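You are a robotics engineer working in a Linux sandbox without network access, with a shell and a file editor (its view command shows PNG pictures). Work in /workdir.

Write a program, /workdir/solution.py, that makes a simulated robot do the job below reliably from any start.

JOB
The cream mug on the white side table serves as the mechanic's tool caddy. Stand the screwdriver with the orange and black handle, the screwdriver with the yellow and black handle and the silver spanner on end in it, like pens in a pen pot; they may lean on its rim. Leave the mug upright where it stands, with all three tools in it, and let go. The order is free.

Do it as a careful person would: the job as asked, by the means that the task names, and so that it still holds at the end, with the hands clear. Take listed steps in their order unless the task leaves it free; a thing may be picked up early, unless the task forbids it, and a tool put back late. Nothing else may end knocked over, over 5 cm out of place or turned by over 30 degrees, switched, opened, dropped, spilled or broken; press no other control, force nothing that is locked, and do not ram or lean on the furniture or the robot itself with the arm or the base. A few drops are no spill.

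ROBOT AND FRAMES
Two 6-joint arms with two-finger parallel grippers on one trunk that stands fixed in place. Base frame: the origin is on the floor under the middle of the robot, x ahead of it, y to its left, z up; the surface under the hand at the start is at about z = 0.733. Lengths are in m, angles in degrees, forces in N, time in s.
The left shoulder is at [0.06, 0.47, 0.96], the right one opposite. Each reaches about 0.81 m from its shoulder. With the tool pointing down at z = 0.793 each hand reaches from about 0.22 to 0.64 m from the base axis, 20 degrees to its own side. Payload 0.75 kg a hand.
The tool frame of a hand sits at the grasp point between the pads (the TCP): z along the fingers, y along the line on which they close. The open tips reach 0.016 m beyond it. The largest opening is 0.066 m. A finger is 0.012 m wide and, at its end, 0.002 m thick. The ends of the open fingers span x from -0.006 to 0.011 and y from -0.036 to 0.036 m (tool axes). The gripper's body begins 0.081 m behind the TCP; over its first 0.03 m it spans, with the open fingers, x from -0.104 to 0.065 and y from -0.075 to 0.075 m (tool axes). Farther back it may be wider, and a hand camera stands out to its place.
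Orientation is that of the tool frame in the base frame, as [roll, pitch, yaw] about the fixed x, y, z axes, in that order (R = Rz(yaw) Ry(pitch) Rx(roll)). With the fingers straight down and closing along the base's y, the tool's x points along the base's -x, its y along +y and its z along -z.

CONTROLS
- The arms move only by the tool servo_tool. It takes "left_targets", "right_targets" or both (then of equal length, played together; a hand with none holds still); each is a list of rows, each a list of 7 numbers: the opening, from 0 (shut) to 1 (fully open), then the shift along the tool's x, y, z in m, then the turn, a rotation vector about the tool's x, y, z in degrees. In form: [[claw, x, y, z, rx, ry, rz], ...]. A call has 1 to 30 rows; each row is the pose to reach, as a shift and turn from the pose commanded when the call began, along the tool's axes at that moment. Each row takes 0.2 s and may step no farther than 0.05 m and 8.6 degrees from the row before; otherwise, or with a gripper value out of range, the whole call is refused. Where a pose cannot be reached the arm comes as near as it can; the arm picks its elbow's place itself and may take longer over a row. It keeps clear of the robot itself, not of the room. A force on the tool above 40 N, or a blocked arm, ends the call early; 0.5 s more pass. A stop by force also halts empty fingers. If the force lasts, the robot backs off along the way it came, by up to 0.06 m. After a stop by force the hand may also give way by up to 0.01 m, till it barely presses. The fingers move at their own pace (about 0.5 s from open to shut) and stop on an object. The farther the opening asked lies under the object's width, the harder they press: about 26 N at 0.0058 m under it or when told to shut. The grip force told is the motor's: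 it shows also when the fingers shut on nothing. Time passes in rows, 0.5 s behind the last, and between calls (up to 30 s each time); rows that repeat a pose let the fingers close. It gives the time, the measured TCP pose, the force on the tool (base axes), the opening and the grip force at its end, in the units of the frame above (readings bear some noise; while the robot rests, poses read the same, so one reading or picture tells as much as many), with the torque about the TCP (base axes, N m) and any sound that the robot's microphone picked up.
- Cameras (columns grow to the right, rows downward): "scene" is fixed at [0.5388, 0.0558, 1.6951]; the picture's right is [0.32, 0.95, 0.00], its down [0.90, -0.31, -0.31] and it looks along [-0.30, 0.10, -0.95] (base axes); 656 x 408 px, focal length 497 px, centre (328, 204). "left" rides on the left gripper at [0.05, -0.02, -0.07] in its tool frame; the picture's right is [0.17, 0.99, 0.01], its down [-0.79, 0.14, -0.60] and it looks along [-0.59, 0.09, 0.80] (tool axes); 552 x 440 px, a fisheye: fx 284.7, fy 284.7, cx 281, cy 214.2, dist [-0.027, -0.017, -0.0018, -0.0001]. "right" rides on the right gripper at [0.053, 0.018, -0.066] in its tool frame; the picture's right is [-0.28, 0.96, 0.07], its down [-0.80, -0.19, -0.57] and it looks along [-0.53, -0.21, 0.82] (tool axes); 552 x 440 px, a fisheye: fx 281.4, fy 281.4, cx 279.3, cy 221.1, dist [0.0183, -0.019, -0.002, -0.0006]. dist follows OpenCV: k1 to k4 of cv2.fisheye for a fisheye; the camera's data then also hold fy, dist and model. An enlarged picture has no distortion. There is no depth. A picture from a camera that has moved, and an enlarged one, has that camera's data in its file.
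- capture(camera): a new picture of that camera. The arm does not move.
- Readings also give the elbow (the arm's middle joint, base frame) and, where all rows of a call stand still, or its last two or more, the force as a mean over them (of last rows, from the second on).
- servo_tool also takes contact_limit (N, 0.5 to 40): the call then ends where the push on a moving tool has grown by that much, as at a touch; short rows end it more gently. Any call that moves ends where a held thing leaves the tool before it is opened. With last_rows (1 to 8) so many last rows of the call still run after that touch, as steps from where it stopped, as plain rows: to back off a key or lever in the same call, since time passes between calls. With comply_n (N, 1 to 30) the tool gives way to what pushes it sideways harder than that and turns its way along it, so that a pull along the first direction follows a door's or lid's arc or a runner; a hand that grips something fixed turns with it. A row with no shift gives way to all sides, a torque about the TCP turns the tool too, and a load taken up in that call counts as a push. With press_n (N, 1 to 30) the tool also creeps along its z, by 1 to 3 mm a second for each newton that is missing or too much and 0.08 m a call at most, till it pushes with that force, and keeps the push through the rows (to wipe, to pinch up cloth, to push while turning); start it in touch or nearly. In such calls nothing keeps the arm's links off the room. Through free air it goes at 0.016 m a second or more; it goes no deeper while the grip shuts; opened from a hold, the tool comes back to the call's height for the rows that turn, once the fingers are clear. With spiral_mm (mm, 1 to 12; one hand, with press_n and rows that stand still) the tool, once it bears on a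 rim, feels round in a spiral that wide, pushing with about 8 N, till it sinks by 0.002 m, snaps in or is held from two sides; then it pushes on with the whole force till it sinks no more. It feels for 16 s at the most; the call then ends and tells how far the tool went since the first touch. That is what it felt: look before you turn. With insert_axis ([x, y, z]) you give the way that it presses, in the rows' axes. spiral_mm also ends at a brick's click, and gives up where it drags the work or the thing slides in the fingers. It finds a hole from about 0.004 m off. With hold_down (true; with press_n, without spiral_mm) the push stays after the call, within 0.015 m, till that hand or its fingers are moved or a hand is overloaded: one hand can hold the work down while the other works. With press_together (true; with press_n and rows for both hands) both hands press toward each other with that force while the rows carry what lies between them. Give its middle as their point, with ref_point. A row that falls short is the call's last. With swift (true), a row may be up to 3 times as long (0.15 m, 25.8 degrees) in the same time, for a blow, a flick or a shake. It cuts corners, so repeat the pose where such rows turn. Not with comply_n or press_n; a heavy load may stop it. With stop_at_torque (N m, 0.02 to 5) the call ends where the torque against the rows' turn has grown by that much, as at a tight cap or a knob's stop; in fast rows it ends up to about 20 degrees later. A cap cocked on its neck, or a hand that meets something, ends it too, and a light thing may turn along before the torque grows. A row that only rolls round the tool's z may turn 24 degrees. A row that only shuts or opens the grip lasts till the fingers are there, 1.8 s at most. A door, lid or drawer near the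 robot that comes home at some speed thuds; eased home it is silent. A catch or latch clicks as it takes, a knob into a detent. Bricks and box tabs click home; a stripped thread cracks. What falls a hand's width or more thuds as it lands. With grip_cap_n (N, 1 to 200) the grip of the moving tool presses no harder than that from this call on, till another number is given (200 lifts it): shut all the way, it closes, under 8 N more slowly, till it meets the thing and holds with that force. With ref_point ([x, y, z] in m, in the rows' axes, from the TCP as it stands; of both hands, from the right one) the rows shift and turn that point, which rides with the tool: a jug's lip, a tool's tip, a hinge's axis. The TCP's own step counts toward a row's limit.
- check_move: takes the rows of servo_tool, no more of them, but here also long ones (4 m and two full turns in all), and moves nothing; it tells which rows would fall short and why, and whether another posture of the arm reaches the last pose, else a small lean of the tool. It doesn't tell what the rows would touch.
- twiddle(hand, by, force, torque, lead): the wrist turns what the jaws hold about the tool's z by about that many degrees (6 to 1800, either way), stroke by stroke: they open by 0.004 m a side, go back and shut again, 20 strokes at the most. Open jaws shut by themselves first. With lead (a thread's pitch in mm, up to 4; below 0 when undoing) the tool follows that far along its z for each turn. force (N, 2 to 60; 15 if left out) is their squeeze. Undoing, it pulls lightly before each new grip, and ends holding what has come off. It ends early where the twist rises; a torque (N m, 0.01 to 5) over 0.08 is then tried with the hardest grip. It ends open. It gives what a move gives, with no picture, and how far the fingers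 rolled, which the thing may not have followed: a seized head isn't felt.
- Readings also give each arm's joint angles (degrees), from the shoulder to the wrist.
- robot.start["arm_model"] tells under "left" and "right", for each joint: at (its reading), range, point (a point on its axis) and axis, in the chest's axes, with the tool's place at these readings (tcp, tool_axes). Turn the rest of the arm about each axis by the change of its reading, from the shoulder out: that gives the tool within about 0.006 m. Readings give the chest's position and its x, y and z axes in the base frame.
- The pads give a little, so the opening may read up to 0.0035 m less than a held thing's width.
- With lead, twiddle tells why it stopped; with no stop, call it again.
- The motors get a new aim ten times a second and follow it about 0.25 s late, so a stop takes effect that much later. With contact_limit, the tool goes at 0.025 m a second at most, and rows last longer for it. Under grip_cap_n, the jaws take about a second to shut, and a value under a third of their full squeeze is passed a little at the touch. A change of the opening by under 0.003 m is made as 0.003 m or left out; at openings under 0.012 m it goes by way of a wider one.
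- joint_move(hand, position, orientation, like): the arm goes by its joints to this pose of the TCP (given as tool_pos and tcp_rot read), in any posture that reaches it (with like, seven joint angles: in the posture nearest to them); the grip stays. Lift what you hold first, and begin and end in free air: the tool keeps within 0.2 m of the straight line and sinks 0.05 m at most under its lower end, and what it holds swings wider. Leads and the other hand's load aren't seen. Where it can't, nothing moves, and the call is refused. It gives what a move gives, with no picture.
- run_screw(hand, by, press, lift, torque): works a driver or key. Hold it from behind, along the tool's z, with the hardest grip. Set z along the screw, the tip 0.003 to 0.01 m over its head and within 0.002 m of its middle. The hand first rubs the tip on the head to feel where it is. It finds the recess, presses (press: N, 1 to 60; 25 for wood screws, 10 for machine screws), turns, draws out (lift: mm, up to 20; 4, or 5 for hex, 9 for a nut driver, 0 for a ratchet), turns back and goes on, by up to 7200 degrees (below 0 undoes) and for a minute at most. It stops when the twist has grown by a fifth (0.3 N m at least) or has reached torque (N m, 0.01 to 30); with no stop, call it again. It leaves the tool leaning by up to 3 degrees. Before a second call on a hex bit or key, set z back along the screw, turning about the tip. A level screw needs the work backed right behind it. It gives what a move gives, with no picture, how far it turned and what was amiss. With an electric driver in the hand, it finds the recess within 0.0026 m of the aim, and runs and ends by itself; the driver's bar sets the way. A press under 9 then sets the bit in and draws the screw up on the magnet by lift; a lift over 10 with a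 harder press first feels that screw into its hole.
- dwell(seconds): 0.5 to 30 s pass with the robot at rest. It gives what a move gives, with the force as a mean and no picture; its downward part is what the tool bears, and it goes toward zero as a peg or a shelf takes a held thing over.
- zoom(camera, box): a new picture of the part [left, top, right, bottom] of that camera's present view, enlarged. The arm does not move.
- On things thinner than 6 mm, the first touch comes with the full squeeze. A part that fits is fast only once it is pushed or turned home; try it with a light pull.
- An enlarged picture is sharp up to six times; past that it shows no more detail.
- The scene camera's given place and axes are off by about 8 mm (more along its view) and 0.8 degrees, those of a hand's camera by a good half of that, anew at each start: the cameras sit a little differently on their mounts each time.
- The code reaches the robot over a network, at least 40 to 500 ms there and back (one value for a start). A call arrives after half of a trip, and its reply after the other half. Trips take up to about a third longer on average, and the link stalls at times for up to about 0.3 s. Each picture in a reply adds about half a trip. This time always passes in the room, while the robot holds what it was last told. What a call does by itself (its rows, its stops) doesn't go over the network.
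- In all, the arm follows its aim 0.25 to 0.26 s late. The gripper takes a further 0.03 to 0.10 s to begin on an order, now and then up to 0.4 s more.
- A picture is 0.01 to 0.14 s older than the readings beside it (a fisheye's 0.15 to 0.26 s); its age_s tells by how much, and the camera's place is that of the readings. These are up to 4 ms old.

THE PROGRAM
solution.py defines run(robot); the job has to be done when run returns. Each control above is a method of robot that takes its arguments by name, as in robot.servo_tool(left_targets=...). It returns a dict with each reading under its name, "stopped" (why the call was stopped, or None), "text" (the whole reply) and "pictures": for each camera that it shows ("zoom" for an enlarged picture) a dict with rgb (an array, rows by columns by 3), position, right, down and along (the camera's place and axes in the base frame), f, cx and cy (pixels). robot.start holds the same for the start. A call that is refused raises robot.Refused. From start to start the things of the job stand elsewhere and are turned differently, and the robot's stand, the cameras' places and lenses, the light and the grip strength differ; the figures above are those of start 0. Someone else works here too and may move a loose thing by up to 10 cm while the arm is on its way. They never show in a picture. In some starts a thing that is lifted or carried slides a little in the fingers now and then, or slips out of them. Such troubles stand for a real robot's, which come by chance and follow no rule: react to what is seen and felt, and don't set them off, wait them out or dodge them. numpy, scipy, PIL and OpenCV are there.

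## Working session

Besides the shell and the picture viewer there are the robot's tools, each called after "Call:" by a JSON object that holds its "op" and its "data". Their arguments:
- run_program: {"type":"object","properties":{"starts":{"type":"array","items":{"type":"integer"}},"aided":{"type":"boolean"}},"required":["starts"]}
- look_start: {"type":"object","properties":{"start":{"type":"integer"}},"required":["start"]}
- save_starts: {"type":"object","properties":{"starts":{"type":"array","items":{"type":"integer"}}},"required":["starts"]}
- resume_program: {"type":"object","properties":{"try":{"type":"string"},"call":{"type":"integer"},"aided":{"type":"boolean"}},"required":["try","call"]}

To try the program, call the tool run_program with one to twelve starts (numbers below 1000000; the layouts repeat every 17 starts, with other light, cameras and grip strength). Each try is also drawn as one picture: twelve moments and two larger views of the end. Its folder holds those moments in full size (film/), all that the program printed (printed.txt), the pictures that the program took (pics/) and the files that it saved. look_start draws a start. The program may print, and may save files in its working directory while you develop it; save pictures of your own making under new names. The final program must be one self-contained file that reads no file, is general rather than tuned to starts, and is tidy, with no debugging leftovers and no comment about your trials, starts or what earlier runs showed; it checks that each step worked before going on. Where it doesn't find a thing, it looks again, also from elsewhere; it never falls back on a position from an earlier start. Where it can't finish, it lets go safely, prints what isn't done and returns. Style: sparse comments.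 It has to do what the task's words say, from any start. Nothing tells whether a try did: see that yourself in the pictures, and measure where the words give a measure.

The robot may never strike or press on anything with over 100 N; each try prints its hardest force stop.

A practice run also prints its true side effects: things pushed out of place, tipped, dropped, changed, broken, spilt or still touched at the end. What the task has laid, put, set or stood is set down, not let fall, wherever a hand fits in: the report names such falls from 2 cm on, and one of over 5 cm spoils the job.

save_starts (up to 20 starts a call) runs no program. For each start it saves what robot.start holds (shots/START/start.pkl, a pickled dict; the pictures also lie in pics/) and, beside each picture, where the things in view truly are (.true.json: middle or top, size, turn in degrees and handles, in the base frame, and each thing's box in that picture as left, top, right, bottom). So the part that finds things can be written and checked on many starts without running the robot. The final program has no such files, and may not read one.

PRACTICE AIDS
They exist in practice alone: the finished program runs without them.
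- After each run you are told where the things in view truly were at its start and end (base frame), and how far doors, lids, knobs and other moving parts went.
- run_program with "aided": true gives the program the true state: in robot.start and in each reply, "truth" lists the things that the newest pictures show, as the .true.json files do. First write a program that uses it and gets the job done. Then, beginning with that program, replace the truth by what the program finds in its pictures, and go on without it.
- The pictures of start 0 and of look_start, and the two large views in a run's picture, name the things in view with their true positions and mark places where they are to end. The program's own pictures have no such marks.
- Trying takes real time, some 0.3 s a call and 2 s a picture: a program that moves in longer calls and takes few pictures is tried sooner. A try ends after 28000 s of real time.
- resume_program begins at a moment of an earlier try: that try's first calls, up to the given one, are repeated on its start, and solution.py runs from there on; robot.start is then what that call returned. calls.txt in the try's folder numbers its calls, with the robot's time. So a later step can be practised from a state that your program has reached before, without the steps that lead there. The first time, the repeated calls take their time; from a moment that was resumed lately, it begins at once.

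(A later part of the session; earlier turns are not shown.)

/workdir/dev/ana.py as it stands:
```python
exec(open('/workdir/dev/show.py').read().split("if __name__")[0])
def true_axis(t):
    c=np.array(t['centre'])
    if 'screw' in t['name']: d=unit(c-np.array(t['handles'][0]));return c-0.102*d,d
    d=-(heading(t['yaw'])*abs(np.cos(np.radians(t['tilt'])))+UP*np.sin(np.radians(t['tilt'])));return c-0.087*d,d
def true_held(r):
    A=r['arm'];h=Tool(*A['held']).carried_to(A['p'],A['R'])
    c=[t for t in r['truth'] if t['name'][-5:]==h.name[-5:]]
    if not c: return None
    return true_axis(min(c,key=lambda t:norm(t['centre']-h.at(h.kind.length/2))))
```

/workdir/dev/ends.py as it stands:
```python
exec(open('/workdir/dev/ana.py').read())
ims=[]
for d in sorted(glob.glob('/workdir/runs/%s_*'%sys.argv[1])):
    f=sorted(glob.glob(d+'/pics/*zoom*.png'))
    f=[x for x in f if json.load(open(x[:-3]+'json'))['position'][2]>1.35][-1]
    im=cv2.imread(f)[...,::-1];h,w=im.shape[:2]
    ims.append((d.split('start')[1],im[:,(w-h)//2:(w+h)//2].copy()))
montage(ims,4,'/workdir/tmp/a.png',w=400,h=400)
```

Call:
{"op": "run_program", "data": {"starts": [300,301,302,303,304,305,306,307,308,309,310,316], "aided": true}}

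```text
start 300: the program ran to its end; ended at 385 s after 211 calls; force stops 0; side effects: none; picture: runs/016_start300/film.png
truly, at the start (base frame, m): cross screwdriver middle [0.417, -0.072, 0.745], turned 82.0 degrees; rod pot top [0.423, 0.27, 0.737], turned 144.0 degrees; cross screwdriver middle [0.517, -0.065, 0.745], turned -96.0 degrees; spanner middle [0.591, 0.462, 0.734], turned 175.0 degrees; mug middle [0.408, 0.28, 0.777], turned 144.0 degrees
truly, at the end (base frame, m): cross screwdriver middle [0.442, 0.275, 0.828], turned 166.0 degrees; rod pot top [0.423, 0.272, 0.737], turned 144.0 degrees; cross screwdriver middle [0.404, 0.26, 0.824], turned 18.0 degrees; spanner middle [0.412, 0.253, 0.809], turned -117.0 degrees
Setback: TEST: let go on the way
Setback: TEST: let go on the way
Setback: TEST: let go on the way
All three tools stand in the mug.

start 301: the program ran to its end; ended at 418 s after 197 calls; force stops 0; side effects: none; picture: runs/016_start301/film.png
truly, at the start (base frame, m): cross screwdriver middle [0.288, 0.026, 0.75], turned 113.0 degrees; rod pot top [0.492, 0.148, 0.742], turned -100.0 degrees; cross screwdriver middle [0.537, -0.01, 0.75], turned 179.0 degrees; spanner middle [0.504, 0.251, 0.738], turned -14.0 degrees; mug middle [0.489, 0.13, 0.782], turned -100.0 degrees
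truly, at the end (base frame, m): cross screwdriver middle [0.475, 0.132, 0.83], turned 70.0 degrees; rod pot top [0.492, 0.148, 0.742], turned -100.0 degrees; cross screwdriver middle [0.476, 0.167, 0.835], turned -37.0 degrees; spanner middle [0.513, 0.147, 0.814], turned 1.0 degrees
Setback: TEST: let go on the way
Setback: TEST: let go on the way
Setback: TEST: let go on the way
All three tools stand in the mug.

start 302: the program ran to its end; ended at 836 s after 419 calls; force stops 0; side effects: none; picture: runs/016_start302/film.png
truly, at the start (base frame, m): cross screwdriver middle [0.266, -0.005, 0.756], turned 170.0 degrees; rod pot top [0.24, 0.229, 0.748], turned 29.0 degrees; cross screwdriver middle [0.546, 0.031, 0.756], turned 41.0 degrees; spanner middle [0.528, 0.366, 0.745], turned -43.0 degrees; mug middle [0.255, 0.237, 0.788], turned 29.0 degrees
truly, at the end (base frame, m): cross screwdriver middle [0.234, 0.211, 0.838], turned 77.0 degrees; cross screwdriver middle [0.222, 0.239, 0.839], turned 6.0 degrees; spanner middle [0.268, 0.228, 0.835], turned -37.0 degrees
Setback: the spanner is not where it was
Setback: TEST: let go on the way
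Setback: the spanner is not where it was
Setback: the spanner is not where it was
Setback: the spanner is not where it was
Setback: TEST: let go on the way
Setback: TEST: let go on the way
Setback: stopped in row 5 (left hand): the held thing left the tool; the commanded pose is now the measured one
Setback: the mug is not under the spanner
Setback: stopped in row 7 (left hand): the held thing left the tool; the commanded pose is now the measured one
All three tools stand in the mug.

start 303: the program ran to its end; ended at 392 s after 206 calls; force stops 0; side effects: screwdriver was dropped, not set down; screwdriver was dropped, not set down; picture: runs/016_start303/film.png
truly, at the start (base frame, m): cross screwdriver middle [0.349, -0.056, 0.755], turned -88.0 degrees; rod pot top [0.338, 0.249, 0.747], turned 137.0 degrees; cross screwdriver middle [0.539, -0.004, 0.755], turned 41.0 degrees; spanner middle [0.518, 0.192, 0.744], turned 151.0 degrees; mug middle [0.325, 0.261, 0.787], turned 137.0 degrees
truly, at the end (base frame, m): cross screwdriver middle [0.329, 0.226, 0.833], turned 85.0 degrees; rod pot top [0.338, 0.249, 0.747], turned 137.0 degrees; cross screwdriver middle [0.321, 0.249, 0.838], turned 22.0 degrees; spanner middle [0.36, 0.249, 0.819], turned 8.0 degrees
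Setback: TEST: let go on the way
Setback: stopped in row 4 (left hand): the held thing left the tool; the commanded pose is now the measured one
Setback: stopped in row 5 (left hand): the held thing left the tool; the commanded pose is now the measured one
Setback: TEST: let go on the way
Setback: TEST: let go on the way
All three tools stand in the mug.

start 304: the program ran to its end; ended at 383 s after 195 calls; force stops 0; side effects: none; picture: runs/016_start304/film.png
truly, at the start (base frame, m): cross screwdriver middle [0.259, 0.054, 0.757], turned -85.0 degrees; rod pot top [0.305, 0.235, 0.749], turned 83.0 degrees; cross screwdriver middle [0.58, 0.061, 0.757], turned -52.0 degrees; spanner middle [0.464, 0.455, 0.746], turned -2.0 degrees; mug middle [0.307, 0.253, 0.789], turned 83.0 degrees
truly, at the end (base frame, m): cross screwdriver middle [0.284, 0.23, 0.838], turned 47.0 degrees; rod pot top [0.305, 0.235, 0.749], turned 84.0 degrees; cross screwdriver middle [0.298, 0.26, 0.84], turned -24.0 degrees; spanner middle [0.314, 0.216, 0.822], turned -52.0 degrees
Setback: TEST: let go on the way
Setback: TEST: let go on the way
Setback: TEST: let go on the way
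All three tools stand in the mug.

start 305: the program ran to its end; ended at 540 s after 274 calls; force stops 0; side effects: screwdriver on the floor; picture: runs/016_start305/film.png
truly, at the start (base frame, m): cross screwdriver middle [0.379, -0.066, 0.756], turned 103.0 degrees; rod pot top [0.468, 0.214, 0.747], turned -177.0 degrees; cross screwdriver middle [0.507, -0.157, 0.756], turned 79.0 degrees; spanner middle [0.522, 0.356, 0.744], turned 24.0 degrees; mug middle [0.45, 0.214, 0.788], turned -177.0 degrees
truly, at the end (base frame, m): cross screwdriver middle [0.192, 0.344, 0.018], turned -50.0 degrees; rod pot top [0.47, 0.216, 0.747], turned -179.0 degrees; cross screwdriver middle [0.481, 0.194, 0.833], turned 119.0 degrees; spanner middle [0.484, 0.269, 0.753], turned 27.0 degrees
Setback: TEST: let go on the way
Setback: TEST: let go on the way
Setback: TEST: let go on the way
Setback: the fingers missed the orange screwdriver
Not done: not seen in the mug: yellow screwdriver

start 306: the program ran to its end; ended at 494 s after 247 calls; force stops 4, the hardest at 40 N; side effects: screwdriver was dropped, not set down; screwdriver was dropped, not set down; picture: runs/016_start306/film.png
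truly, at the start (base frame, m): cross screwdriver middle [0.399, -0.019, 0.749], turned -167.0 degrees; rod pot top [0.405, 0.3, 0.74], turned 152.0 degrees; cross screwdriver middle [0.506, 0.2, 0.749], turned 164.0 degrees; spanner middle [0.319, 0.448, 0.737], turned 143.0 degrees; mug middle [0.389, 0.308, 0.781], turned 152.0 degrees
truly, at the end (base frame, m): cross screwdriver middle [0.412, 0.284, 0.83], turned 114.0 degrees; rod pot top [0.405, 0.3, 0.74], turned 152.0 degrees; cross screwdriver middle [0.414, 0.321, 0.831], turned -160.0 degrees; spanner middle [0.403, 0.278, 0.813], turned -107.0 degrees
Setback: TEST: let go on the way
Setback: TEST: let go on the way
Setback: the fingers missed the yellow screwdriver
Setback: stopped in row 6 (left hand): the force on the tool passed its limit at 40 N (the readings are from after the stop); the commanded pose is now the measured one
Setback: stopped in row 3 (left hand): the force on the tool passed its limit at 40 N (the readings are from after the stop); the commanded pose is now the measured one
Setback: stopped in row 3 (left hand): the force on the tool passed its limit at 40 N (the readings are from after the stop); the commanded pose is now the measured one
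Setback: stopped in row 3 (left hand): the force on the tool passed its limit at 40 N (the readings are from after the stop); the commanded pose is now the measured one
Setback: TEST: let go on the way
All three tools stand in the mug.

start 307: the program ran to its end; ended at 347 s after 187 calls; force stops 0; side effects: none; picture: runs/016_start307/film.png
truly, at the start (base frame, m): cross screwdriver middle [0.371, -0.106, 0.747], turned -81.0 degrees; cross screwdriver middle [0.462, -0.047, 0.747], turned 84.0 degrees; spanner middle [0.452, 0.319, 0.735], turned -53.0 degrees; mug middle [0.57, 0.137, 0.779], turned -100.0 degrees
truly, at the end (base frame, m): cross screwdriver middle [0.602, 0.144, 0.829], turned 143.0 degrees; rod pot top [0.574, 0.156, 0.739], turned -100.0 degrees; cross screwdriver middle [0.594, 0.17, 0.826], turned -168.0 degrees; spanner middle [0.585, 0.137, 0.812], turned -57.0 degrees
Setback: TEST: let go on the way
Setback: the yellow screwdriver is not where it was
Setback: TEST: let go on the way
Setback: the yellow screwdriver lies askew in the fingers
Setback: TEST: let go on the way
All three tools stand in the mug.

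start 308: the program ran to its end; ended at 425 s after 209 calls; force stops 0; side effects: spanner was dropped, not set down; screwdriver was dropped, not set down; picture: runs/016_start308/film.png
truly, at the start (base frame, m): cross screwdriver middle [0.277, 0.099, 0.741], turned -14.0 degrees; rod pot top [0.27, 0.273, 0.732], turned -141.0 degrees; cross screwdriver middle [0.52, 0.021, 0.741], turned 93.0 degrees; spanner middle [0.488, 0.36, 0.729], turned 23.0 degrees; mug middle [0.256, 0.261, 0.773], turned -141.0 degrees
truly, at the end (base frame, m): cross screwdriver middle [0.278, 0.249, 0.818], turned 94.0 degrees; cross screwdriver middle [0.293, 0.268, 0.82], turned 159.0 degrees; spanner middle [0.252, 0.262, 0.805], turned -158.0 degrees
Setback: TEST: let go on the way
Setback: the fingers did not get round the yellow screwdriver
Setback: TEST: let go on the way
Setback: TEST: let go on the way
All three tools stand in the mug.

start 309: the program ran to its end; ended at 446 s after 209 calls; force stops 0; side effects: screwdriver was dropped, not set down; screwdriver was dropped, not set down; picture: runs/016_start309/film.png
truly, at the start (base frame, m): cross screwdriver middle [0.278, -0.031, 0.754], turned -162.0 degrees; rod pot top [0.368, 0.247, 0.746], turned 177.0 degrees; cross screwdriver middle [0.452, -0.088, 0.754], turned -66.0 degrees; spanner middle [0.503, 0.198, 0.743], turned 135.0 degrees; mug middle [0.35, 0.248, 0.786], turned 177.0 degrees
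truly, at the end (base frame, m): cross screwdriver middle [0.386, 0.23, 0.832], turned 137.0 degrees; rod pot top [0.368, 0.246, 0.746], turned 176.0 degrees; cross screwdriver middle [0.36, 0.28, 0.839], turned -107.0 degrees; spanner middle [0.363, 0.225, 0.819], turned -118.0 degrees
Setback: TEST: let go on the way
Setback: TEST: let go on the way
Setback: stopped in row 5 (left hand): the held thing left the tool; the commanded pose is now the measured one
Setback: TEST: let go on the way
All three tools stand in the mug.

start 310: the program ran to its end; ended at 450 s after 205 calls; force stops 0; side effects: screwdriver was dropped, not set down; screwdriver was dropped, not set down; picture: runs/016_start310/film.png
truly, at the start (base frame, m): cross screwdriver middle [0.226, 0.106, 0.752], turned 178.0 degrees; rod pot top [0.273, 0.28, 0.744], turned -95.0 degrees; cross screwdriver middle [0.379, 0.027, 0.752], turned -80.0 degrees; spanner middle [0.455, 0.448, 0.741], turned -165.0 degrees; mug middle [0.271, 0.262, 0.784], turned -95.0 degrees
truly, at the end (base frame, m): cross screwdriver middle [0.301, 0.276, 0.834], turned 125.0 degrees; rod pot top [0.278, 0.281, 0.744], turned -102.0 degrees; cross screwdriver middle [0.262, 0.271, 0.835], turned 15.0 degrees; spanner middle [0.258, 0.274, 0.817], turned -160.0 degrees
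Setback: TEST: let go on the way
Setback: TEST: let go on the way
Setback: the fingers missed the yellow screwdriver
Setback: the fingers missed the yellow screwdriver
Setback: TEST: let go on the way
All three tools stand in the mug.

start 316: the program ran to its end; ended at 520 s after 248 calls; force stops 0; side effects: screwdriver was dropped, not set down; screwdriver was dropped, not set down; picture: runs/016_start316/film.png
truly, at the start (base frame, m): cross screwdriver middle [0.297, 0.096, 0.742], turned -55.0 degrees; rod pot top [0.309, 0.283, 0.734], turned 180.0 degrees; cross screwdriver middle [0.509, 0.047, 0.742], turned 157.0 degrees; spanner middle [0.325, 0.439, 0.731], turned -12.0 degrees; mug middle [0.291, 0.284, 0.774], turned 180.0 degrees
truly, at the end (base frame, m): cross screwdriver middle [0.296, 0.27, 0.824], turned 68.0 degrees; cross screwdriver middle [0.326, 0.294, 0.822], turned -164.0 degrees; spanner middle [0.318, 0.303, 0.807], turned 65.0 degrees
Setback: TEST: let go on the way
Setback: the spanner is not where it was
Setback: TEST: let go on the way
Setback: the fingers missed the yellow screwdriver
Setback: the fingers missed the yellow screwdriver
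Setback: the fingers missed the yellow screwdriver
Setback: TEST: let go on the way
All three tools stand in the mug.
```

```bash
cd /workdir && python dev/ends.py 016 && grep -v "line\|travel\|  pic" runs/016_start305/log.txt | cut -c1-200 | head -120
```

```text
   0.0 SURVEY
   7.5       TRUE mug [468. 214. 747.]
   7.5     mug 0.84 [444.9 202.3 734.4]
   7.5     handle -176
   7.5     lying spanne 0.65 [497.6 343.  737. ] -157
   7.5     standing spanne 0.16 lean 30 to -10
   7.5     lying yellow 0.78 [353.1 -81.6 745.2] 102
   7.5     standing yellow 0.19 lean 9 to -11
   7.5     lying orange 0.83 [ 480.9 -172.9  745.2] 78
   7.5     standing orange 0.19 lean 9 to -11
   7.5 PICK left spanner s0.055 A pitch 11 roll 0 sw 0
  16.4     fit spanne 0.59 moved [-24.8   3.1   7.4] hand [ 9.7  2.4 88.8] tip [-108.3    8.5  102.6]
  19.0     fit spanne 0.62 moved [-2.1 -3.8  0.7] hand [ 7.  -3.  38.2] tip [-110.7   -1.5   55.9]
  24.9   press moved [  1.3  -0.5 -11.2] F [-17.9, 3.8, 8.2] z 759.5
  27.0   grip (0.0,) 0.0148 z 759.2
  27.0   correct [12.1  5.7  9.1]
  28.6 INSERT left
  28.6       TRUE mug [468. 214. 747.] | spa tip [-18 103  38] lean 89 to 23
  28.6     fit spanne 0.68 moved [-1.6 -2.   2.1] hand [-2.1 -2.  12.6] tip [-119.9   -2.    29.4]
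  28.6   way cost 0.0 az -120 lean -120 entry tip [  1.3   2.3 108. ] seated tip [13.  22.5  0. ]
  31.4 DROP at [ 71.  106.7 174.9] 24 88
  33.0   grip (0.066,) 0.0661 z 923.3
  33.0 SETBACK TEST: let go on the way insert
  33.0 SURVEY
  38.7       TRUE mug [468. 214. 747.]
  38.7     mug 0.85 [458.9 207.9 742.4]
  38.7     handle -176
  38.7     lying spanne 0.30 [ 508.4 -147.5  746.1] 88
  38.7     standing spanne 0.03 lean 39 to 44
  38.7     lying yellow 0.78 [367.4 -72.6 754.4] 102
  38.7     standing yellow 0.22 lean 12 to -3
  38.7     lying orange 0.82 [ 494.2 -163.5  754.4] 78
  38.7     standing orange 0.22 lean 12 to -3
  43.0       TRUE mug [468. 214. 747.]
  43.0     mug 0.40 [472.8 199.4 745.9]
  43.0     lying spanne 0.24 [ 319.7 -102.9  746.1] -46
  43.0     standing spanne 0.52 lean 40 to 156
  43.0 PICK right yellow screwdriver s0.047 A pitch 11 roll 0 sw 0
  53.5     fit yellow 0.89 moved [ 10.8 -12.   -4.7] hand [-1.1 -3.4 87.7] tip [-155.1    5.2  116.6]
  56.4     fit yellow 0.90 moved [-4.1 -0.7  0.6] hand [ 9.3 -3.7 39.6] tip [-144.9   -6.5   68.8]
  62.0   press moved [ 0.8 -0.3 -8.3] F [0.2, 0.7, 9.1] z 757.7
  64.4   grip (0.0,) 0.0315 z 757.8
  64.4   correct [ 5.6  4.5 -1.4]
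  66.1 LAY right
  73.7   press moved [ -0.5   0.6 -12.5] F [-1.3, -3.7, 8.7] z 758.2
  75.9   grip (0.055,) 0.0547 z 758.4
  78.6 SURVEY
  83.4       TRUE mug [468. 214. 747.]
  83.4     mug 0.85 [464.4 212.3 741.3]
  83.4     handle -176
  83.4     lying spanne 0.30 [ 512.7 -144.   744.7] 89
  83.4     standing spanne 0.16 lean 30 to 79
  83.4     lying yellow 0.77 [419.7   2.1 753. ] 29
  83.4     standing yellow 0.24 lean 12 to -3
  83.4     lying orange 0.82 [ 499.7 -159.4  753. ] 78
  83.4     standing orange 0.24 lean 12 to -3
  87.7       TRUE mug [468. 214. 747.]
  87.7     mug 0.38 [477.7 197.7 742. ]
  87.7     lying spanne 0.32 [455.  -14.4 744.7] 26
  87.7     standing spanne 0.45 lean 35 to 155
  87.7 PICK left yellow screwdriver s0.047 A pitch 11 roll -8 sw 0
  93.1     fit yellow 0.86 moved [ 2.5 -0.8 -6.3] hand [ 13.7   5.3 110.8] tip [-139.    14.8  146.3]
  96.1     fit yellow 0.86 moved [5.1 1.8 1.8] hand [ 2.8  3.1 50.4] tip [-149.7    5.2   87.8]
 102.0   press moved [ 2.2 -3.1 -8.2] F [-8.0, 12.0, 8.9] z 761.2
 104.7   grip (0.0,) 0.0323 z 759.7
 104.7   correct [ 2.9  2.3 -0.4]
 106.4 INSERT left
 106.4       TRUE mug [468. 214. 747.]
 106.4     fit yellow 0.73 moved [2.6 0.1 3. ] hand [-0.4  0.1  5. ] tip [-152.2   18.7   40.1]
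 106.4   way cost 0.1 az -114 lean -95 entry tip [  0.2   2.6 108. ] seated tip [ 2.3 25.9  0. ]
 109.9 DROP at [-15.3 -78.5 288. ] 31 38
 111.4   grip (0.066,) 0.0661 z 1049.3
 111.4 SETBACK TEST: let go on the way insert
 111.4 SURVEY
 115.2       TRUE mug [469. 216. 747.]
 115.2     mug 0.84 [467.9 216.7 740.1]
 115.2     handle 180
 115.2     lying spanne 0.29 [ 515.6 -160.2  744.3] 87
 115.2     standing spanne 0.04 lean 36 to 37
 115.2     lying yellow 0.40 [ 599.1 -485.   752.5] -8
 115.2     standing yellow 0.23 lean 9 to 25
 115.2     lying orange 0.82 [ 502.5 -157.4  752.5] 78
 115.2     standing orange 0.23 lean 9 to 25
 119.6       TRUE mug [469. 216. 747.]
 119.6     mug 0.39 [477.1 200.5 742.5]
 119.6     lying spanne 0.24 [ 331.8 -105.   744.3] 137
 119.6     standing spanne 0.47 lean 37 to 156
 119.6     lying yellow 0.18 [368.9 710.9 752.5] 80
 119.6     standing yellow 0.18 lean 23 to 154
 123.5       TRUE mug [469. 216. 747.]
 123.5     mug 0.73 [455.  211.5 735.9]
 123.5     lying yellow 0.27 [ 314.4 -477.3  752.5] 177
 123.5     standing yellow 0.21 lean 29 to -141
 129.0       TRUE mug [469. 216. 747.]
 129.0     mug 0.79 [465.6 208.6 751.4]
 129.0     lying yellow 0.20 [450.5 -59.6 752.5] 97
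 129.0     standing yellow 0.22 lean 12 to 54
 138.7       TRUE mug [469. 216. 747.]
 138.7     mug 0.16 [ 646.9 -445.8  740.8]
 138.7     lying yellow 0.25 [ 433.2 -460.7  752.5] -4
 141.5       TRUE mug [469. 216. 747.]
 141.5     mug 0.16 [751.2 201.9 740.1]
 141.5     lying yellow 0.26 [ 445.9 -447.6  752.5] 1
 146.4       TRUE mug [469. 216. 747.]
 146.4     mug 0.13 [ 299.1 -105.9  739.4]
 146.4     lying yellow 0.31 [ 505.3 -155.3  752.5] 81
 146.4 PICK right orange screwdriver s0.047 B pitch 4 roll 0 sw -0
 157.1     fit orange 0.89 moved [ 3.1 -6.4 -1.3] hand [-53.4   6.6  81.3] tip [102.8   1.4  95.9]
 160.5     fit orange 1.26 moved [ 0.5  3.7 -0.2] hand [-2.1 -1.2 45. ] tip [154.4  -2.1  58.1]
 166.7   press moved [ 1.4 -0.6 -9.2] F [-6.3, -3.5, 8.8] z 756.4
 169.3   grip (0.0,) 0.0308 z 756.5
 169.3   correct [1.7 1.3 0. ]
 171.0 LAY right
 181.6   press moved [  0.7   1.7 -15.5] F [-11.7, -18.3, 8.2] z 757.2
 184.1   grip (0.055,) 0.0547 z 757.3
 186.7 SURVEY
 191.8       TRUE mug [469. 216. 747.]
 191.8     mug 0.84 [469.5 218.  740.1]
 191.8     handle 180
 191.8     lying spanne 0.26 [286.3  93.7 744.3] 79
```

View /workdir/tmp/a.png

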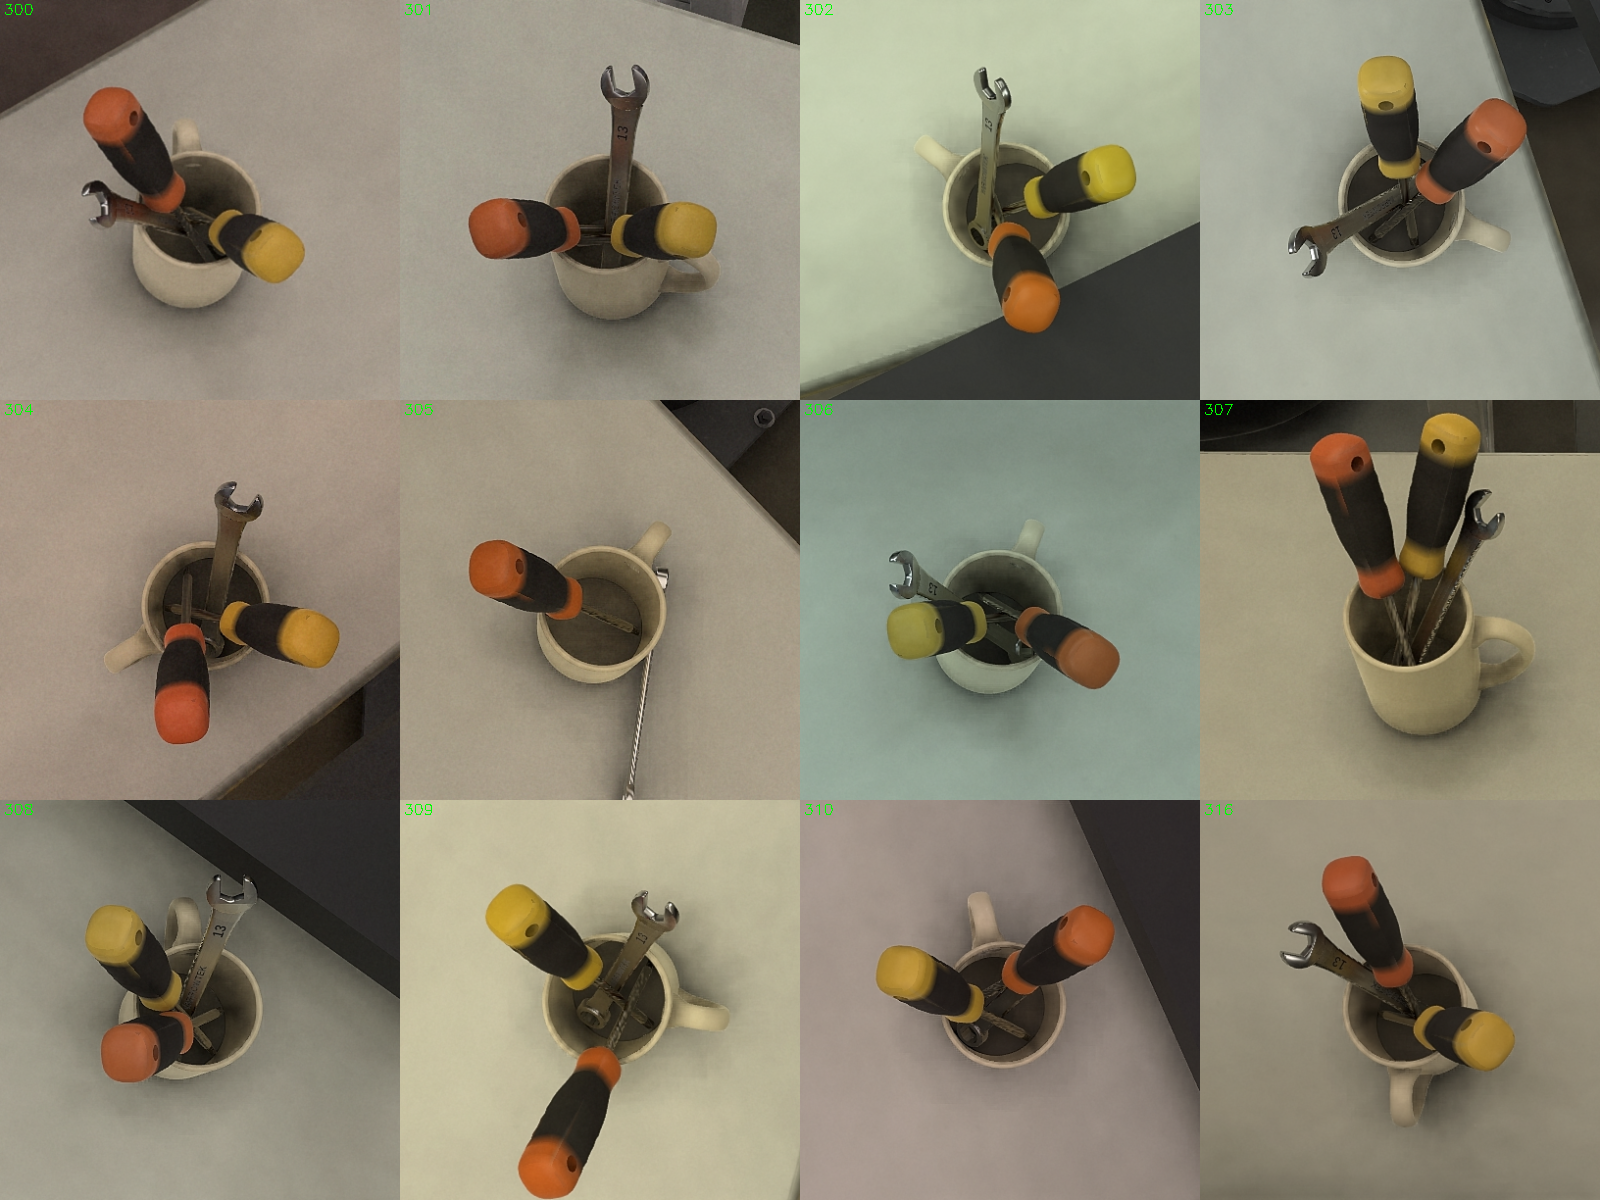

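```bash
cd /workdir && grep -n "SETBACK\|STOP\|PICK\|DROP" runs/016_start306/log.txt | cut -c1-160; awk '/DROP/{n++} n==2' runs/016_start306/log.txt | grep -v "  pic\|standing" | cut -c1-200 | head -110; grep -h -A2 "survey capture scene" runs/01[3-6]_*/log.txt | grep "  mug 0" | awk '{print $3}' | sort -n | head -20 | tr '\n' ' '
```

```text
13:   7.3 PICK left spanner s0.055 A pitch 4 roll -4 sw 0
32:  28.4 DROP at [-47.8  78.6 158.8] 16 38
34:  29.9 SETBACK TEST: let go on the way insert
47:  32.6 PICK left spanner s0.040 A pitch -3 roll 0 sw 0
79:  68.6 PICK left spanner s0.055 A pitch 11 roll 0 sw 0
138: 117.2 PICK left yellow screwdriver s0.047 A pitch 4 roll 16 sw 0
157: 145.9 DROP at [   7.9 -105.1  263.9] 40 58
159: 148.2 SETBACK TEST: let go on the way insert
208: 181.9 PICK left yellow screwdriver s0.017 A pitch -13 roll 23 sw 0
220: 208.2 SETBACK the fingers missed the yellow screwdriver pick
222: 212.4   STOP servo_tool stopped in row 6 (left hand): the force on the tool passed its limit at 40 N (the readings are from after the stop); the commanded 
224: 212.4 SETBACK stopped in row 6 (left hand): the force on the tool passed its limit at 40 N (the readings are from after the stop); the commanded pose is no
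273: 249.3 PICK left yellow screwdriver s0.030 A pitch -13 roll 16 sw 0
288: 279.2   STOP servo_tool stopped in row 3 (left hand): the force on the tool passed its limit at 40 N (the readings are from after the stop); the commanded 
289: 279.2 SETBACK stopped in row 3 (left hand): the force on the tool passed its limit at 40 N (the readings are from after the stop); the commanded pose is no
291: 281.5   STOP servo_tool stopped in row 3 (left hand): the force on the tool passed its limit at 40 N (the readings are from after the stop); the commanded 
292: 281.5 SETBACK stopped in row 3 (left hand): the force on the tool passed its limit at 40 N (the readings are from after the stop); the commanded pose is no
294: 283.7   STOP servo_tool stopped in row 3 (left hand): the force on the tool passed its limit at 40 N (the readings are from after the stop); the commanded 
295: 283.7 SETBACK stopped in row 3 (left hand): the force on the tool passed its limit at 40 N (the readings are from after the stop); the commanded pose is no
314: 301.3 PICK left yellow screwdriver s0.047 A pitch 4 roll 8 sw 0
373: 351.6 PICK left orange screwdriver s0.047 B pitch -3 roll 0 sw -0
405: 392.8 PICK left orange screwdriver s0.047 A pitch 4 roll 0 sw 0
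424: 423.7 DROP at [  53.9 -103.6  301.4] 61 96
426: 425.6 SETBACK TEST: let go on the way insert
439: 429.2 PICK left orange screwdriver s0.047 A pitch 4 roll -16 sw 0
 145.9 DROP at [   7.9 -105.1  263.9] 40 58
 148.2   grip (0.066,) 0.0658 z 1003.8
 148.2 SETBACK TEST: let go on the way insert
 148.2 SURVEY
 151.5       TRUE mug [405. 300. 740.] | spa tip [10 28  3] lean 36 to -109
 151.5     mug 0.64 [405.1 298.1 736.5]
 151.5     handle 152
 151.5     lying spanne 0.27 [487.  187.6 738.6] 168
 151.5     lying yellow 0.41 [535.6 195.4 746.8] 174
 151.5     lying orange 0.83 [504.6 197.5 746.8] 179
 155.7   travel left [-15 -14 114   0  80 -15] err [-0.2  1.6  2.4] w 0.0658
 155.7       TRUE mug [405. 300. 740.] | spa tip [10 28  3] lean 36 to -109
 155.7     mug 0.54 [406.2 300.1 737. ]
 155.7     lying yellow 0.19 [501.2 690.9 746.8] -110
 159.1   travel left [-50  19  73   0  88 -25] err [-4.1 -0.8  0.6] w 0.0658
 159.1       TRUE mug [405. 300. 740.] | spa tip [10 28  3] lean 36 to -109
 159.1     mug 0.76 [396.9 294.1 736.4]
 159.1     lying yellow 0.24 [ 269.6 -348.1  746.8] 174
 164.5   travel left [-28  21  69   0  89 122] err [1.9 0.  0.7] w 0.0658
 164.5       TRUE mug [405. 300. 740.] | spa tip [10 28  3] lean 36 to -109
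 164.5     mug 0.65 [407.  298.2 739.2]
 164.5     lying yellow 0.45 [644.7 189.6 746.8] -7
 174.2   travel right [ 15 -14 114   0  80  15] err [ 1.3 -2.2  0. ] w 0.066
 174.2       TRUE mug [405. 300. 740.] | spa tip [10 28  3] lean 36 to -109
 174.2     mug 0.16 [ 573.1 -306.7  733. ]
 174.2     lying yellow 0.36 [ 309.9 -387.   746.8] -178
 177.0   travel right [50 19 73  0 88 25] err [-3.6  0.7 -2.2] w 0.066
 177.0       TRUE mug [405. 300. 740.] | spa tip [10 28  3] lean 36 to -109
 177.0     mug 0.17 [ 604.8 -141.5  730.1]
 177.0     lying yellow 0.33 [604.  191.3 746.8] 9
 181.9   travel right [  28   21   69    0   89 -122] err [ 0.   1.3 -0.5] w 0.066
 181.9       TRUE mug [405. 300. 740.] | spa tip [10 28  3] lean 36 to -109
 181.9     mug 0.27 [689.2 226.4 740.7]
 181.9     lying yellow 0.58 [581.8 157.3 746.8] -161
 181.9 PICK left yellow screwdriver s0.017 A pitch -13 roll 23 sw 0
 198.2   travel left [-26  39  76  -7  38 137] err [5.2 4.9 1. ] w 0.0658
 198.2     fit yellow 0.78 moved [-42.2  -2.6  -4.6] hand [ 65.6 -15.7 134.3] tip [-114.8  -25.8   86.1]
 200.7   line left [684.3 233.9 834.4] err [-1.9  1.3 -1. ] q [-18  57  45 -12  53 149] F [-30.3, 8.3, 1.9] w 0.0658
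 202.1   line left [690.3 220.2 799.5] err [ 2.5 -0.2 -0.1] q [-19  64  38 -11  51 148] F [-28.3, 9.9, 3.7] w 0.0658
 202.1     fit yellow 0.79 moved [0.5 0.1 0.8] hand [-12.9  -0.3  51.8] tip [-194.4    1.8    6.9]
 203.6   line left [691.9 214.9 787.3] err [-0.6 -0.5 -0.1] q [-19  67  35 -12  53 148] F [-32.3, 11.6, 3.8] w 0.0548
 204.9   line left [694.9 208.2 770.2] err [ 0.9  1.1 -0.5] q [-20  70  31 -10  52 146] F [-28.8, 11.1, 5.9] w 0.0548
 205.9   press moved [ 1.1 -2.1 -3.3] F [12.0, -3.6, 2.4] z 766.4
 208.2   grip (0.0,) 0.0252 z 765.6
 208.2 SETBACK the fingers missed the yellow screwdriver pick
 210.6   grip (0.0552,) 0.0551 z 764.3
 212.4   STOP servo_tool stopped in row 6 (left hand): the force on the tool passed its limit at 40 N (the readings are from after the stop); the commanded pose is now the mea
 212.4   line left [685.5 229.5 824.4] err [ 10.6 -20.6 -43.6] q [-20  68  33 -11  52 147] F [-32.0, 11.5, 3.8] w 0.0551
 212.4 SETBACK stopped in row 6 (left hand): the force on the tool passed its limit at 40 N (the readings are from after the stop); the commanded pose is now the measured one free_hands/withdraw
 212.4 SURVEY
 218.9       TRUE mug [405. 300. 740.] | spa tip [10 28  3] lean 36 to -109
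 218.9     mug 0.64 [405.3 298.1 737. ]
 218.9     handle 152
 218.9     lying spanne 0.24 [494.5 186.6 738.6] 169
 218.9     lying yellow 0.42 [532.7 195.6 746.8] 174
 218.9     lying orange 0.83 [504.7 197.3 746.8] 179
 223.1   travel left [-15 -14 114   0  80 -15] err [ 1.4 -1.   1.1] w 0.066
 223.1       TRUE mug [405. 300. 740.] | spa tip [10 28  3] lean 36 to -109
 223.1     mug 0.56 [406.3 299.5 737.9]
 223.1     lying yellow 0.19 [495.  677.6 746.8] -110
 226.5   travel left [-50  19  73   0  88 -25] err [-3.1 -2.1  0.7] w 0.066
 226.5       TRUE mug [405. 300. 740.] | spa tip [10 28  3] lean 36 to -109
 226.5     mug 0.76 [397.3 296.7 736.6]
 226.5     lying yellow 0.37 [518.9 199.6 746.8] 177
 232.0   travel left [-28  21  69   0  89 122] err [ 2.3  1.3 -0.7] w 0.066
 232.0       TRUE mug [405. 300. 740.] | spa tip [10 28  3] lean 36 to -109
 232.0     mug 0.65 [406.9 298.1 739.7]
 232.0     lying yellow 0.46 [539.8 196.2 746.8] 178
 241.7   travel right [ 15 -14 114   0  80  15] err [ 2.8 -7.9 -1.5] w 0.066
 241.7       TRUE mug [405. 300. 740.] | spa tip [10 28  3] lean 36 to -109
 241.7     mug 0.18 [ 574.5 -310.3  732.4]
 241.7     lying yellow 0.36 [ 309.8 -390.9  746.8] -179
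 244.5   travel right [50 19 73  0 88 25] err [-2.9  0.9  1.6] w 0.066
 244.5       TRUE mug [405. 300. 740.] | spa tip [10 28  3] lean 36 to -109
 244.5     mug 0.15 [595.6 -59.7 734.6]
 244.5     lying yellow 0.35 [605.4 194.6 746.8] 9
 249.3   travel right [  28   21   69    0   89 -122] err [ 1.9 -0.3 -0.7] w 0.066
 249.3       TRUE mug [405. 300. 740.] | spa tip [10 28  3] lean 36 to -109
 249.3     mug 0.30 [688.9 233.  739.4]
 249.3     lying yellow 0.55 [579.3 158.5 746.8] -162
 249.3 PICK left yellow screwdriver s0.030 A pitch -13 roll 16 sw 0
 265.6   travel left [-29  43  70   1  44 132] err [4.5 6.2 0.1] w 0.066
 265.6     fit yellow 0.74 moved [-40.7  -3.3  -6.2] hand [ 57.   -3.9 112.7] tip [-110.8  -14.3   67.8]
 267.9   line left [675.3 214.3 817.5] err [-2.7  3.4 -3.2] q [-21  62  38  -4  59 144] F [-30.8, 12.2, 1.1] w 0.066
 268.9   line left [677.9 208.7 796.4] err [ 0.6 -2.8 -1.4] q [-22  66  33  -4  58 144] F [-30.0, 12.1, 3.5] w 0.066
 268.9     fit yellow 0.85 moved [-0.5 -1.3  0.9] hand [-8.4 -3.9 47.5] tip [-177.8   -1.6    7.8]
 270.3   line left [679.6 206.4 783.7] err [ 0.   0.1 -0. ] q [-22  68  31  -3  58 143] F [-28.8, 12.5, 5.4] w 0.055
 271.6   line left [681.8 201.7 765.9] err [-2.7  2.   4. ] q [-22  70  30  -3  58 143] F [-31.5, 13.5, 3.9] w 0.055
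 272.9   press moved [-0.9 -0.9 -1.9] F [-12.1, 5.8, 5.5] z 768.0
 275.2   grip (0.0,) 0.0311 z 766.5
 275.2   correct [15.   8.5 10.6]
 277.1   line left [678.6 201.6 806.5] err [ 2.6 -1.6  0.8] q [-23  68  27  -3  62 142] F [0.7, 0.8, -10.1] w 0.0311
 277.1 LAY left
 279.2   STOP servo_tool stopped in row 3 (left hand): the force on the tool passed its limit at 40 N (the readings are from after the stop); the commanded pose is now the mea
 279.2 SETBACK stopped in row 3 (left hand): the force on the tool passed its limit at 40 N (the readings are from after the stop); the commanded pose is now the measured one lay_down/travel
 279.2 LAY left
 281.5   STOP servo_tool stopped in row 3 (left hand): the force on the tool passed its limit at 40 N (the readings are from after the stop); the commanded pose is now the mea
 281.5 SETBACK stopped in row 3 (left hand): the force on the tool passed its limit at 40 N (the readings are from after the stop); the commanded pose is now the measured one free_hands/lay_down/trave
 281.5 LAY left
 283.7   STOP servo_tool stopped in row 3 (left hand): the force on the tool passed its limit at 40 N (the readings are from after the stop); the commanded pose is now the mea
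 283.7 SETBACK stopped in row 3 (left hand): the force on the tool passed its limit at 40 N (the readings are from after the stop); the commanded pose is now the measured one free_hands/lay_down/trave
 283.7 LAY left
 289.1   travel left [-12  23 109  27  56  15] err [ -2.6  -1.  -10.2] w 0.0311
 290.6   line left [453.5 477.6 783.3] err [ 3.9 -1.1  2.7] q [-10  30 108  30  51  13] F [-13.2, 0.4, 4.8] w 0.0311
 293.7   press moved [  0.7   0.7 -18.2] F [-12.7, 2.1, 5.6] z 767.8
 295.7   grip (0.055,) 0.0551 z 767.6
 298.0   line left [446.5 467.  826.5] err [2.  0.3 0.3] q [-12  23 109  27  56  15] F [13.9, -1.8, -7.9] w 0.0551
 298.0 SURVEY
 301.3       TRUE mug [405. 300. 740.] | spa tip [10 28  3] lean 36 to -109
 301.3     mug 0.65 [422.6 305.3 746.1]
0.31 0.34 0.34 0.35 0.36 0.37 0.37 0.39 0.40 0.40 0.41 0.43 0.43 0.45 0.45 0.45 0.46 0.46 0.46 0.47 
```

```bash
cd /workdir && for s in 316 310 305 308; do echo == $s; grep -B16 "SETBACK the fingers" runs/016_start$s/log.txt | grep -v "standing\|lying\|travel" | cut -c1-170; done
```

```text
== 316
 178.3 PICK left yellow screwdriver s0.017 A pitch 11 roll 0 sw 0
 190.9   pic 29 pick capture left
 190.9     fit yellow 0.87 moved [ 3.5  2.7 -2. ] hand [37.1  4.4 74.8] tip [-146.9   -3.5  107.1]
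 192.8   line left [443.6 117.2 805. ] err [0.4 1.9 0.1] q [-40  46  69  -8  69 111] F [-18.4, 14.7, 1.7] w 0.066
 193.9   line left [444.5 117.8 786.6] err [0.5 0.7 0.1] q [-40  47  70  -8  66 112] F [5.1, -4.9, 5.0] w 0.066
 193.9   pic 30 pick capture left
 193.9     fit yellow 0.84 moved [-1.8 -1.9  1.7] hand [ 8.9 -1.6 42.9] tip [-174.9   -1.4   77.5]
 195.5   line left [445.6 120.7 774.3] err [-0.6 -0.5  0.4] q [-39  48  70  -8  64 112] F [3.9, -4.0, 6.1] w 0.0551
 196.9   line left [446.5 121.3 755.8] err [-1.4  1.8 -2.4] q [-39  51  70  -8  62 113] F [-5.0, 3.0, 5.6] w 0.0551
 200.0   press moved [ 0.2  0.6 -8.7] F [-15.5, 11.4, 8.7] z 744.7
 202.3   grip (0.0,) 0.0257 z 744.3
 202.3 SETBACK the fingers missed the yellow screwdriver pick
--
 213.7 PICK left yellow screwdriver s0.017 A pitch 4 roll 8 sw 0
 226.5   pic 33 pick capture left
 226.5     fit yellow 0.89 moved [ 3.8  3.8 -0.5] hand [41.2 -1.9 88.1] tip [-145.3   -8.7   99.6]
 228.4   line left [437.  126.1 814.8] err [-1.5  2.7  0.8] q [-41  36  85  -4  52 108] F [-15.6, 12.8, 1.8] w 0.0657
 229.6   line left [440.  124.  790.6] err [ 2.1 -0.3  0.5] q [-41  40  83  -4  49 109] F [-14.8, 12.4, 4.2] w 0.0657
 229.6   pic 34 pick capture left
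 229.6     fit yellow 0.86 moved [-1.6 -3.   0.5] hand [ 2.9 -4.5 47.6] tip [-183.6   -3.9   60.3]
 231.3   line left [441.4 126.1 777.3] err [ 0.2  0.6 -1. ] q [-41  41  84  -4  47 109] F [3.4, -4.6, 5.6] w 0.0545
 232.6   line left [443.7 124.6 758.9] err [3.1 1.4 1.4] q [-41  44  83  -3  46 108] F [-14.0, 12.3, 5.2] w 0.0545
 235.7   press moved [  2.1  -1.8 -14.1] F [-15.4, 14.8, 9.6] z 746.2
 238.1   grip (0.0,) 0.0241 z 745.0
 238.1 SETBACK the fingers missed the yellow screwdriver pick
--
 248.9 PICK left yellow screwdriver s0.017 A pitch 17 roll 0 sw 0
 261.8   pic 37 pick capture left
 261.8     fit yellow 0.87 moved [ 2.7  3.4 -1.3] hand [35.5 -1.8 80.7] tip [-143.8   -7.6  133.5]
 263.5   line left [444.9 115.2 813.6] err [1.  2.  0.2] q [-38  47  64 -13  74 115] F [-20.3, 14.6, 0.8] w 0.066
 264.9   line left [446.2 116.  787.8] err [-0.5  0.2 -1.3] q [-38  50  65 -14  70 116] F [5.2, -4.6, 4.2] w 0.066
 264.9   pic 38 pick capture left
 264.9     fit yellow 0.82 moved [-1.6 -3.   0.8] hand [14.3 -2.5 41.5] tip [-164.2   -1.7   97.2]
 266.4   line left [446.6 119.7 774.6] err [-0.3  0.2 -0.3] q [-37  50  67 -14  68 117] F [5.5, -4.1, 5.1] w 0.0548
 267.7   line left [447.5 120.3 756. ] err [ 1.4 -0.7  1.2] q [-37  53  66 -14  67 117] F [-18.5, 12.8, 5.3] w 0.0548
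 270.9   press moved [  2.4  -0.9 -12.4] F [-15.8, 10.5, 8.6] z 744.8
 273.0   grip (0.0,) 0.0248 z 744.6
 273.0 SETBACK the fingers missed the yellow screwdriver pick
== 310
 179.8 PICK left yellow screwdriver s0.017 A pitch 11 roll -8 sw 0
 191.0   pic 25 pick capture left
 191.0     fit yellow 0.84 moved [ 1.4  4.2 -4.1] hand [50.6  7.4 83.4] tip [-130.1    1.9  131.3]
 193.4   line left [353.8 117.8 827.7] err [-0.2  0.3 -3.4] q [-53  27 101   9  44 -87] F [3.9, -4.1, 5.7] w 0.0654
 194.8   line left [354.1 113.9 802.4] err [-2.2  0.2 -0.6] q [-53  30 101   9  41 -88] F [0.6, -1.0, 4.8] w 0.0654
 194.8   pic 26 pick capture left
 194.8     fit yellow 0.82 moved [ 3.6 -1.7 -0.5] hand [ 2.9 -2.9 49.6] tip [-178.6   -0.3   94.4]
 197.2   line left [358.1 111.9 787.8] err [ 3.1 -3.3  3. ] q [-53  32  99  10  40 -88] F [-8.5, 9.4, 4.2] w 0.0546
 199.1   line left [358.4 109.1 769.4] err [-1.8  0.3 -0.5] q [-53  34 100  10  37 -89] F [3.9, -4.6, 5.0] w 0.0546
 202.4   press moved [ -1.7   0.8 -10.3] F [-4.1, 4.7, 8.5] z 758.6
 205.0   grip (0.0,) 0.0243 z 757.3
 205.0 SETBACK the fingers missed the yellow screwdriver pick
--
 214.9 PICK left yellow screwdriver s0.017 A pitch 11 roll -8 sw 0
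 226.7   pic 29 pick capture left
 226.7     fit yellow 0.84 moved [ 0.9  4.1 -4.1] hand [52.6  3.5 83.9] tip [-128.1   -2.1  132. ]
 229.2   line left [353.  122.7 828.3] err [-2.   2.9 -3. ] q [-52  25 103   8  43 -80] F [3.5, -3.0, 5.9] w 0.0658
 230.5   line left [353.  118.8 802.5] err [-0.1 -1.7  1. ] q [-53  29 102   9  40 -82] F [-8.9, 12.4, 3.5] w 0.0658
 230.5   pic 30 pick capture left
 230.5     fit yellow 0.81 moved [ 2.5 -1.3 -0.7] hand [ 5.7  0.7 50.6] tip [-175.8    2.8   95.6]
 233.5   line left [355.7 116.3 787.7] err [ 0.7 -1.1  0.1] q [-53  31 101   9  38 -83] F [-8.8, 11.5, 4.2] w 0.0547
 235.0   line left [355.7 113.5 769.3] err [-0.8 -0.8 -0.7] q [-53  34 101   9  36 -83] F [-6.9, 12.0, 5.3] w 0.0547
 238.3   press moved [  0.4  -2.2 -10. ] F [-9.8, 12.6, 8.9] z 758.6
 240.8   grip (0.0,) 0.0242 z 757.9
 240.8 SETBACK the fingers missed the yellow screwdriver pick
== 305
 288.7   pic 55 survey capture right
 288.7       TRUE mug [469. 216. 747.]
 288.7     mug 0.12 [ 301.6 -105.3  741.9]
 288.7 PICK right orange screwdriver s0.017 A pitch 39 roll -16 sw 0
 293.0   pic 56 pick capture right
 293.0     fit orange 0.84 moved [ 1.6 -5.4 -5. ] hand [ 46.6   2.3 101.1] tip [-99.    5.3 218.4]
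 294.5   line right [573.8 -69.3 843.2] err [-1.2 -0.4  0.7] q [ 32  48  64  32  38 -78] F [-18.8, -11.5, 2.5] w 0.0661
 295.7   line right [584.  -72.5 806.8] err [1.8 0.9 3.2] q [ 32  54  61  34  36 -81] F [-18.4, -9.1, 5.2] w 0.0661
 295.7   pic 57 pick capture right
 295.7     fit orange 0.85 moved [-1.8  1.5  0.3] hand [31.1  4.2 45.4] tip [-112.4    7.7  165.2]
 297.2   line right [586.1 -75.4 793.7] err [2.3 0.5 0.8] q [ 31  55  60  36  35 -83] F [-19.4, -9.6, 4.7] w 0.0551
 298.5   line right [591.1 -76.9 775.9] err [-0.5  0.5 -0.9] q [ 31  58  59  37  35 -85] F [-17.6, -9.5, 7.2] w 0.0551
 301.5   press moved [ 6.4 -0.3 -8.9] F [-15.6, -9.0, 8.8] z 766.1
 303.8   grip (0.0,) 0.0251 z 763.4
 303.8 SETBACK the fingers missed the orange screwdriver pick
== 308
 179.7 PICK left yellow screwdriver s0.047 A pitch 11 roll 0 sw 0
 188.2   pic 24 pick capture left
 188.2     fit yellow 0.67 moved [-6.9 68.9 -1.4] hand [21.6 74.7 80. ] tip [-131.2   58.6  112.6]
 190.8   line left [237.4  99.3 809.1] err [ 0.9  2.3 -1.2] q [ -68   27  104   10   52 -112] F [7.4, -15.4, -5.4] w 0.0659
 192.2   line left [236.4  98.5 786.5] err [ 0.7  2.6 11.7] q [ -68   28  104   10   50 -113] F [1.8, -1.7, 5.7] w 0.0659
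 192.2   pic 25 pick capture left
 192.2     fit yellow 0.85 moved [ 0.6  1.8 -1.1] hand [11.9  0.3 57.1] tip [-141.8   -0.5   89. ]
 193.8   line left [235.   99.7 771.3] err [ 1.5  2.6 24.6] q [ -68   28  104   10   50 -113] F [-0.7, 1.4, 4.9] w 0.055
 195.0   line left [234.2  99.  752.7] err [ 2.1  2.  40.4] q [ -68   29  104   10   50 -113] F [1.5, -3.8, 6.5] w 0.055
 195.9   press moved [0.  0.1 0. ] F [1.8, -5.2, 5.3] z 793.1
 195.9 SETBACK the fingers did not get round the yellow screwdriver pick
```

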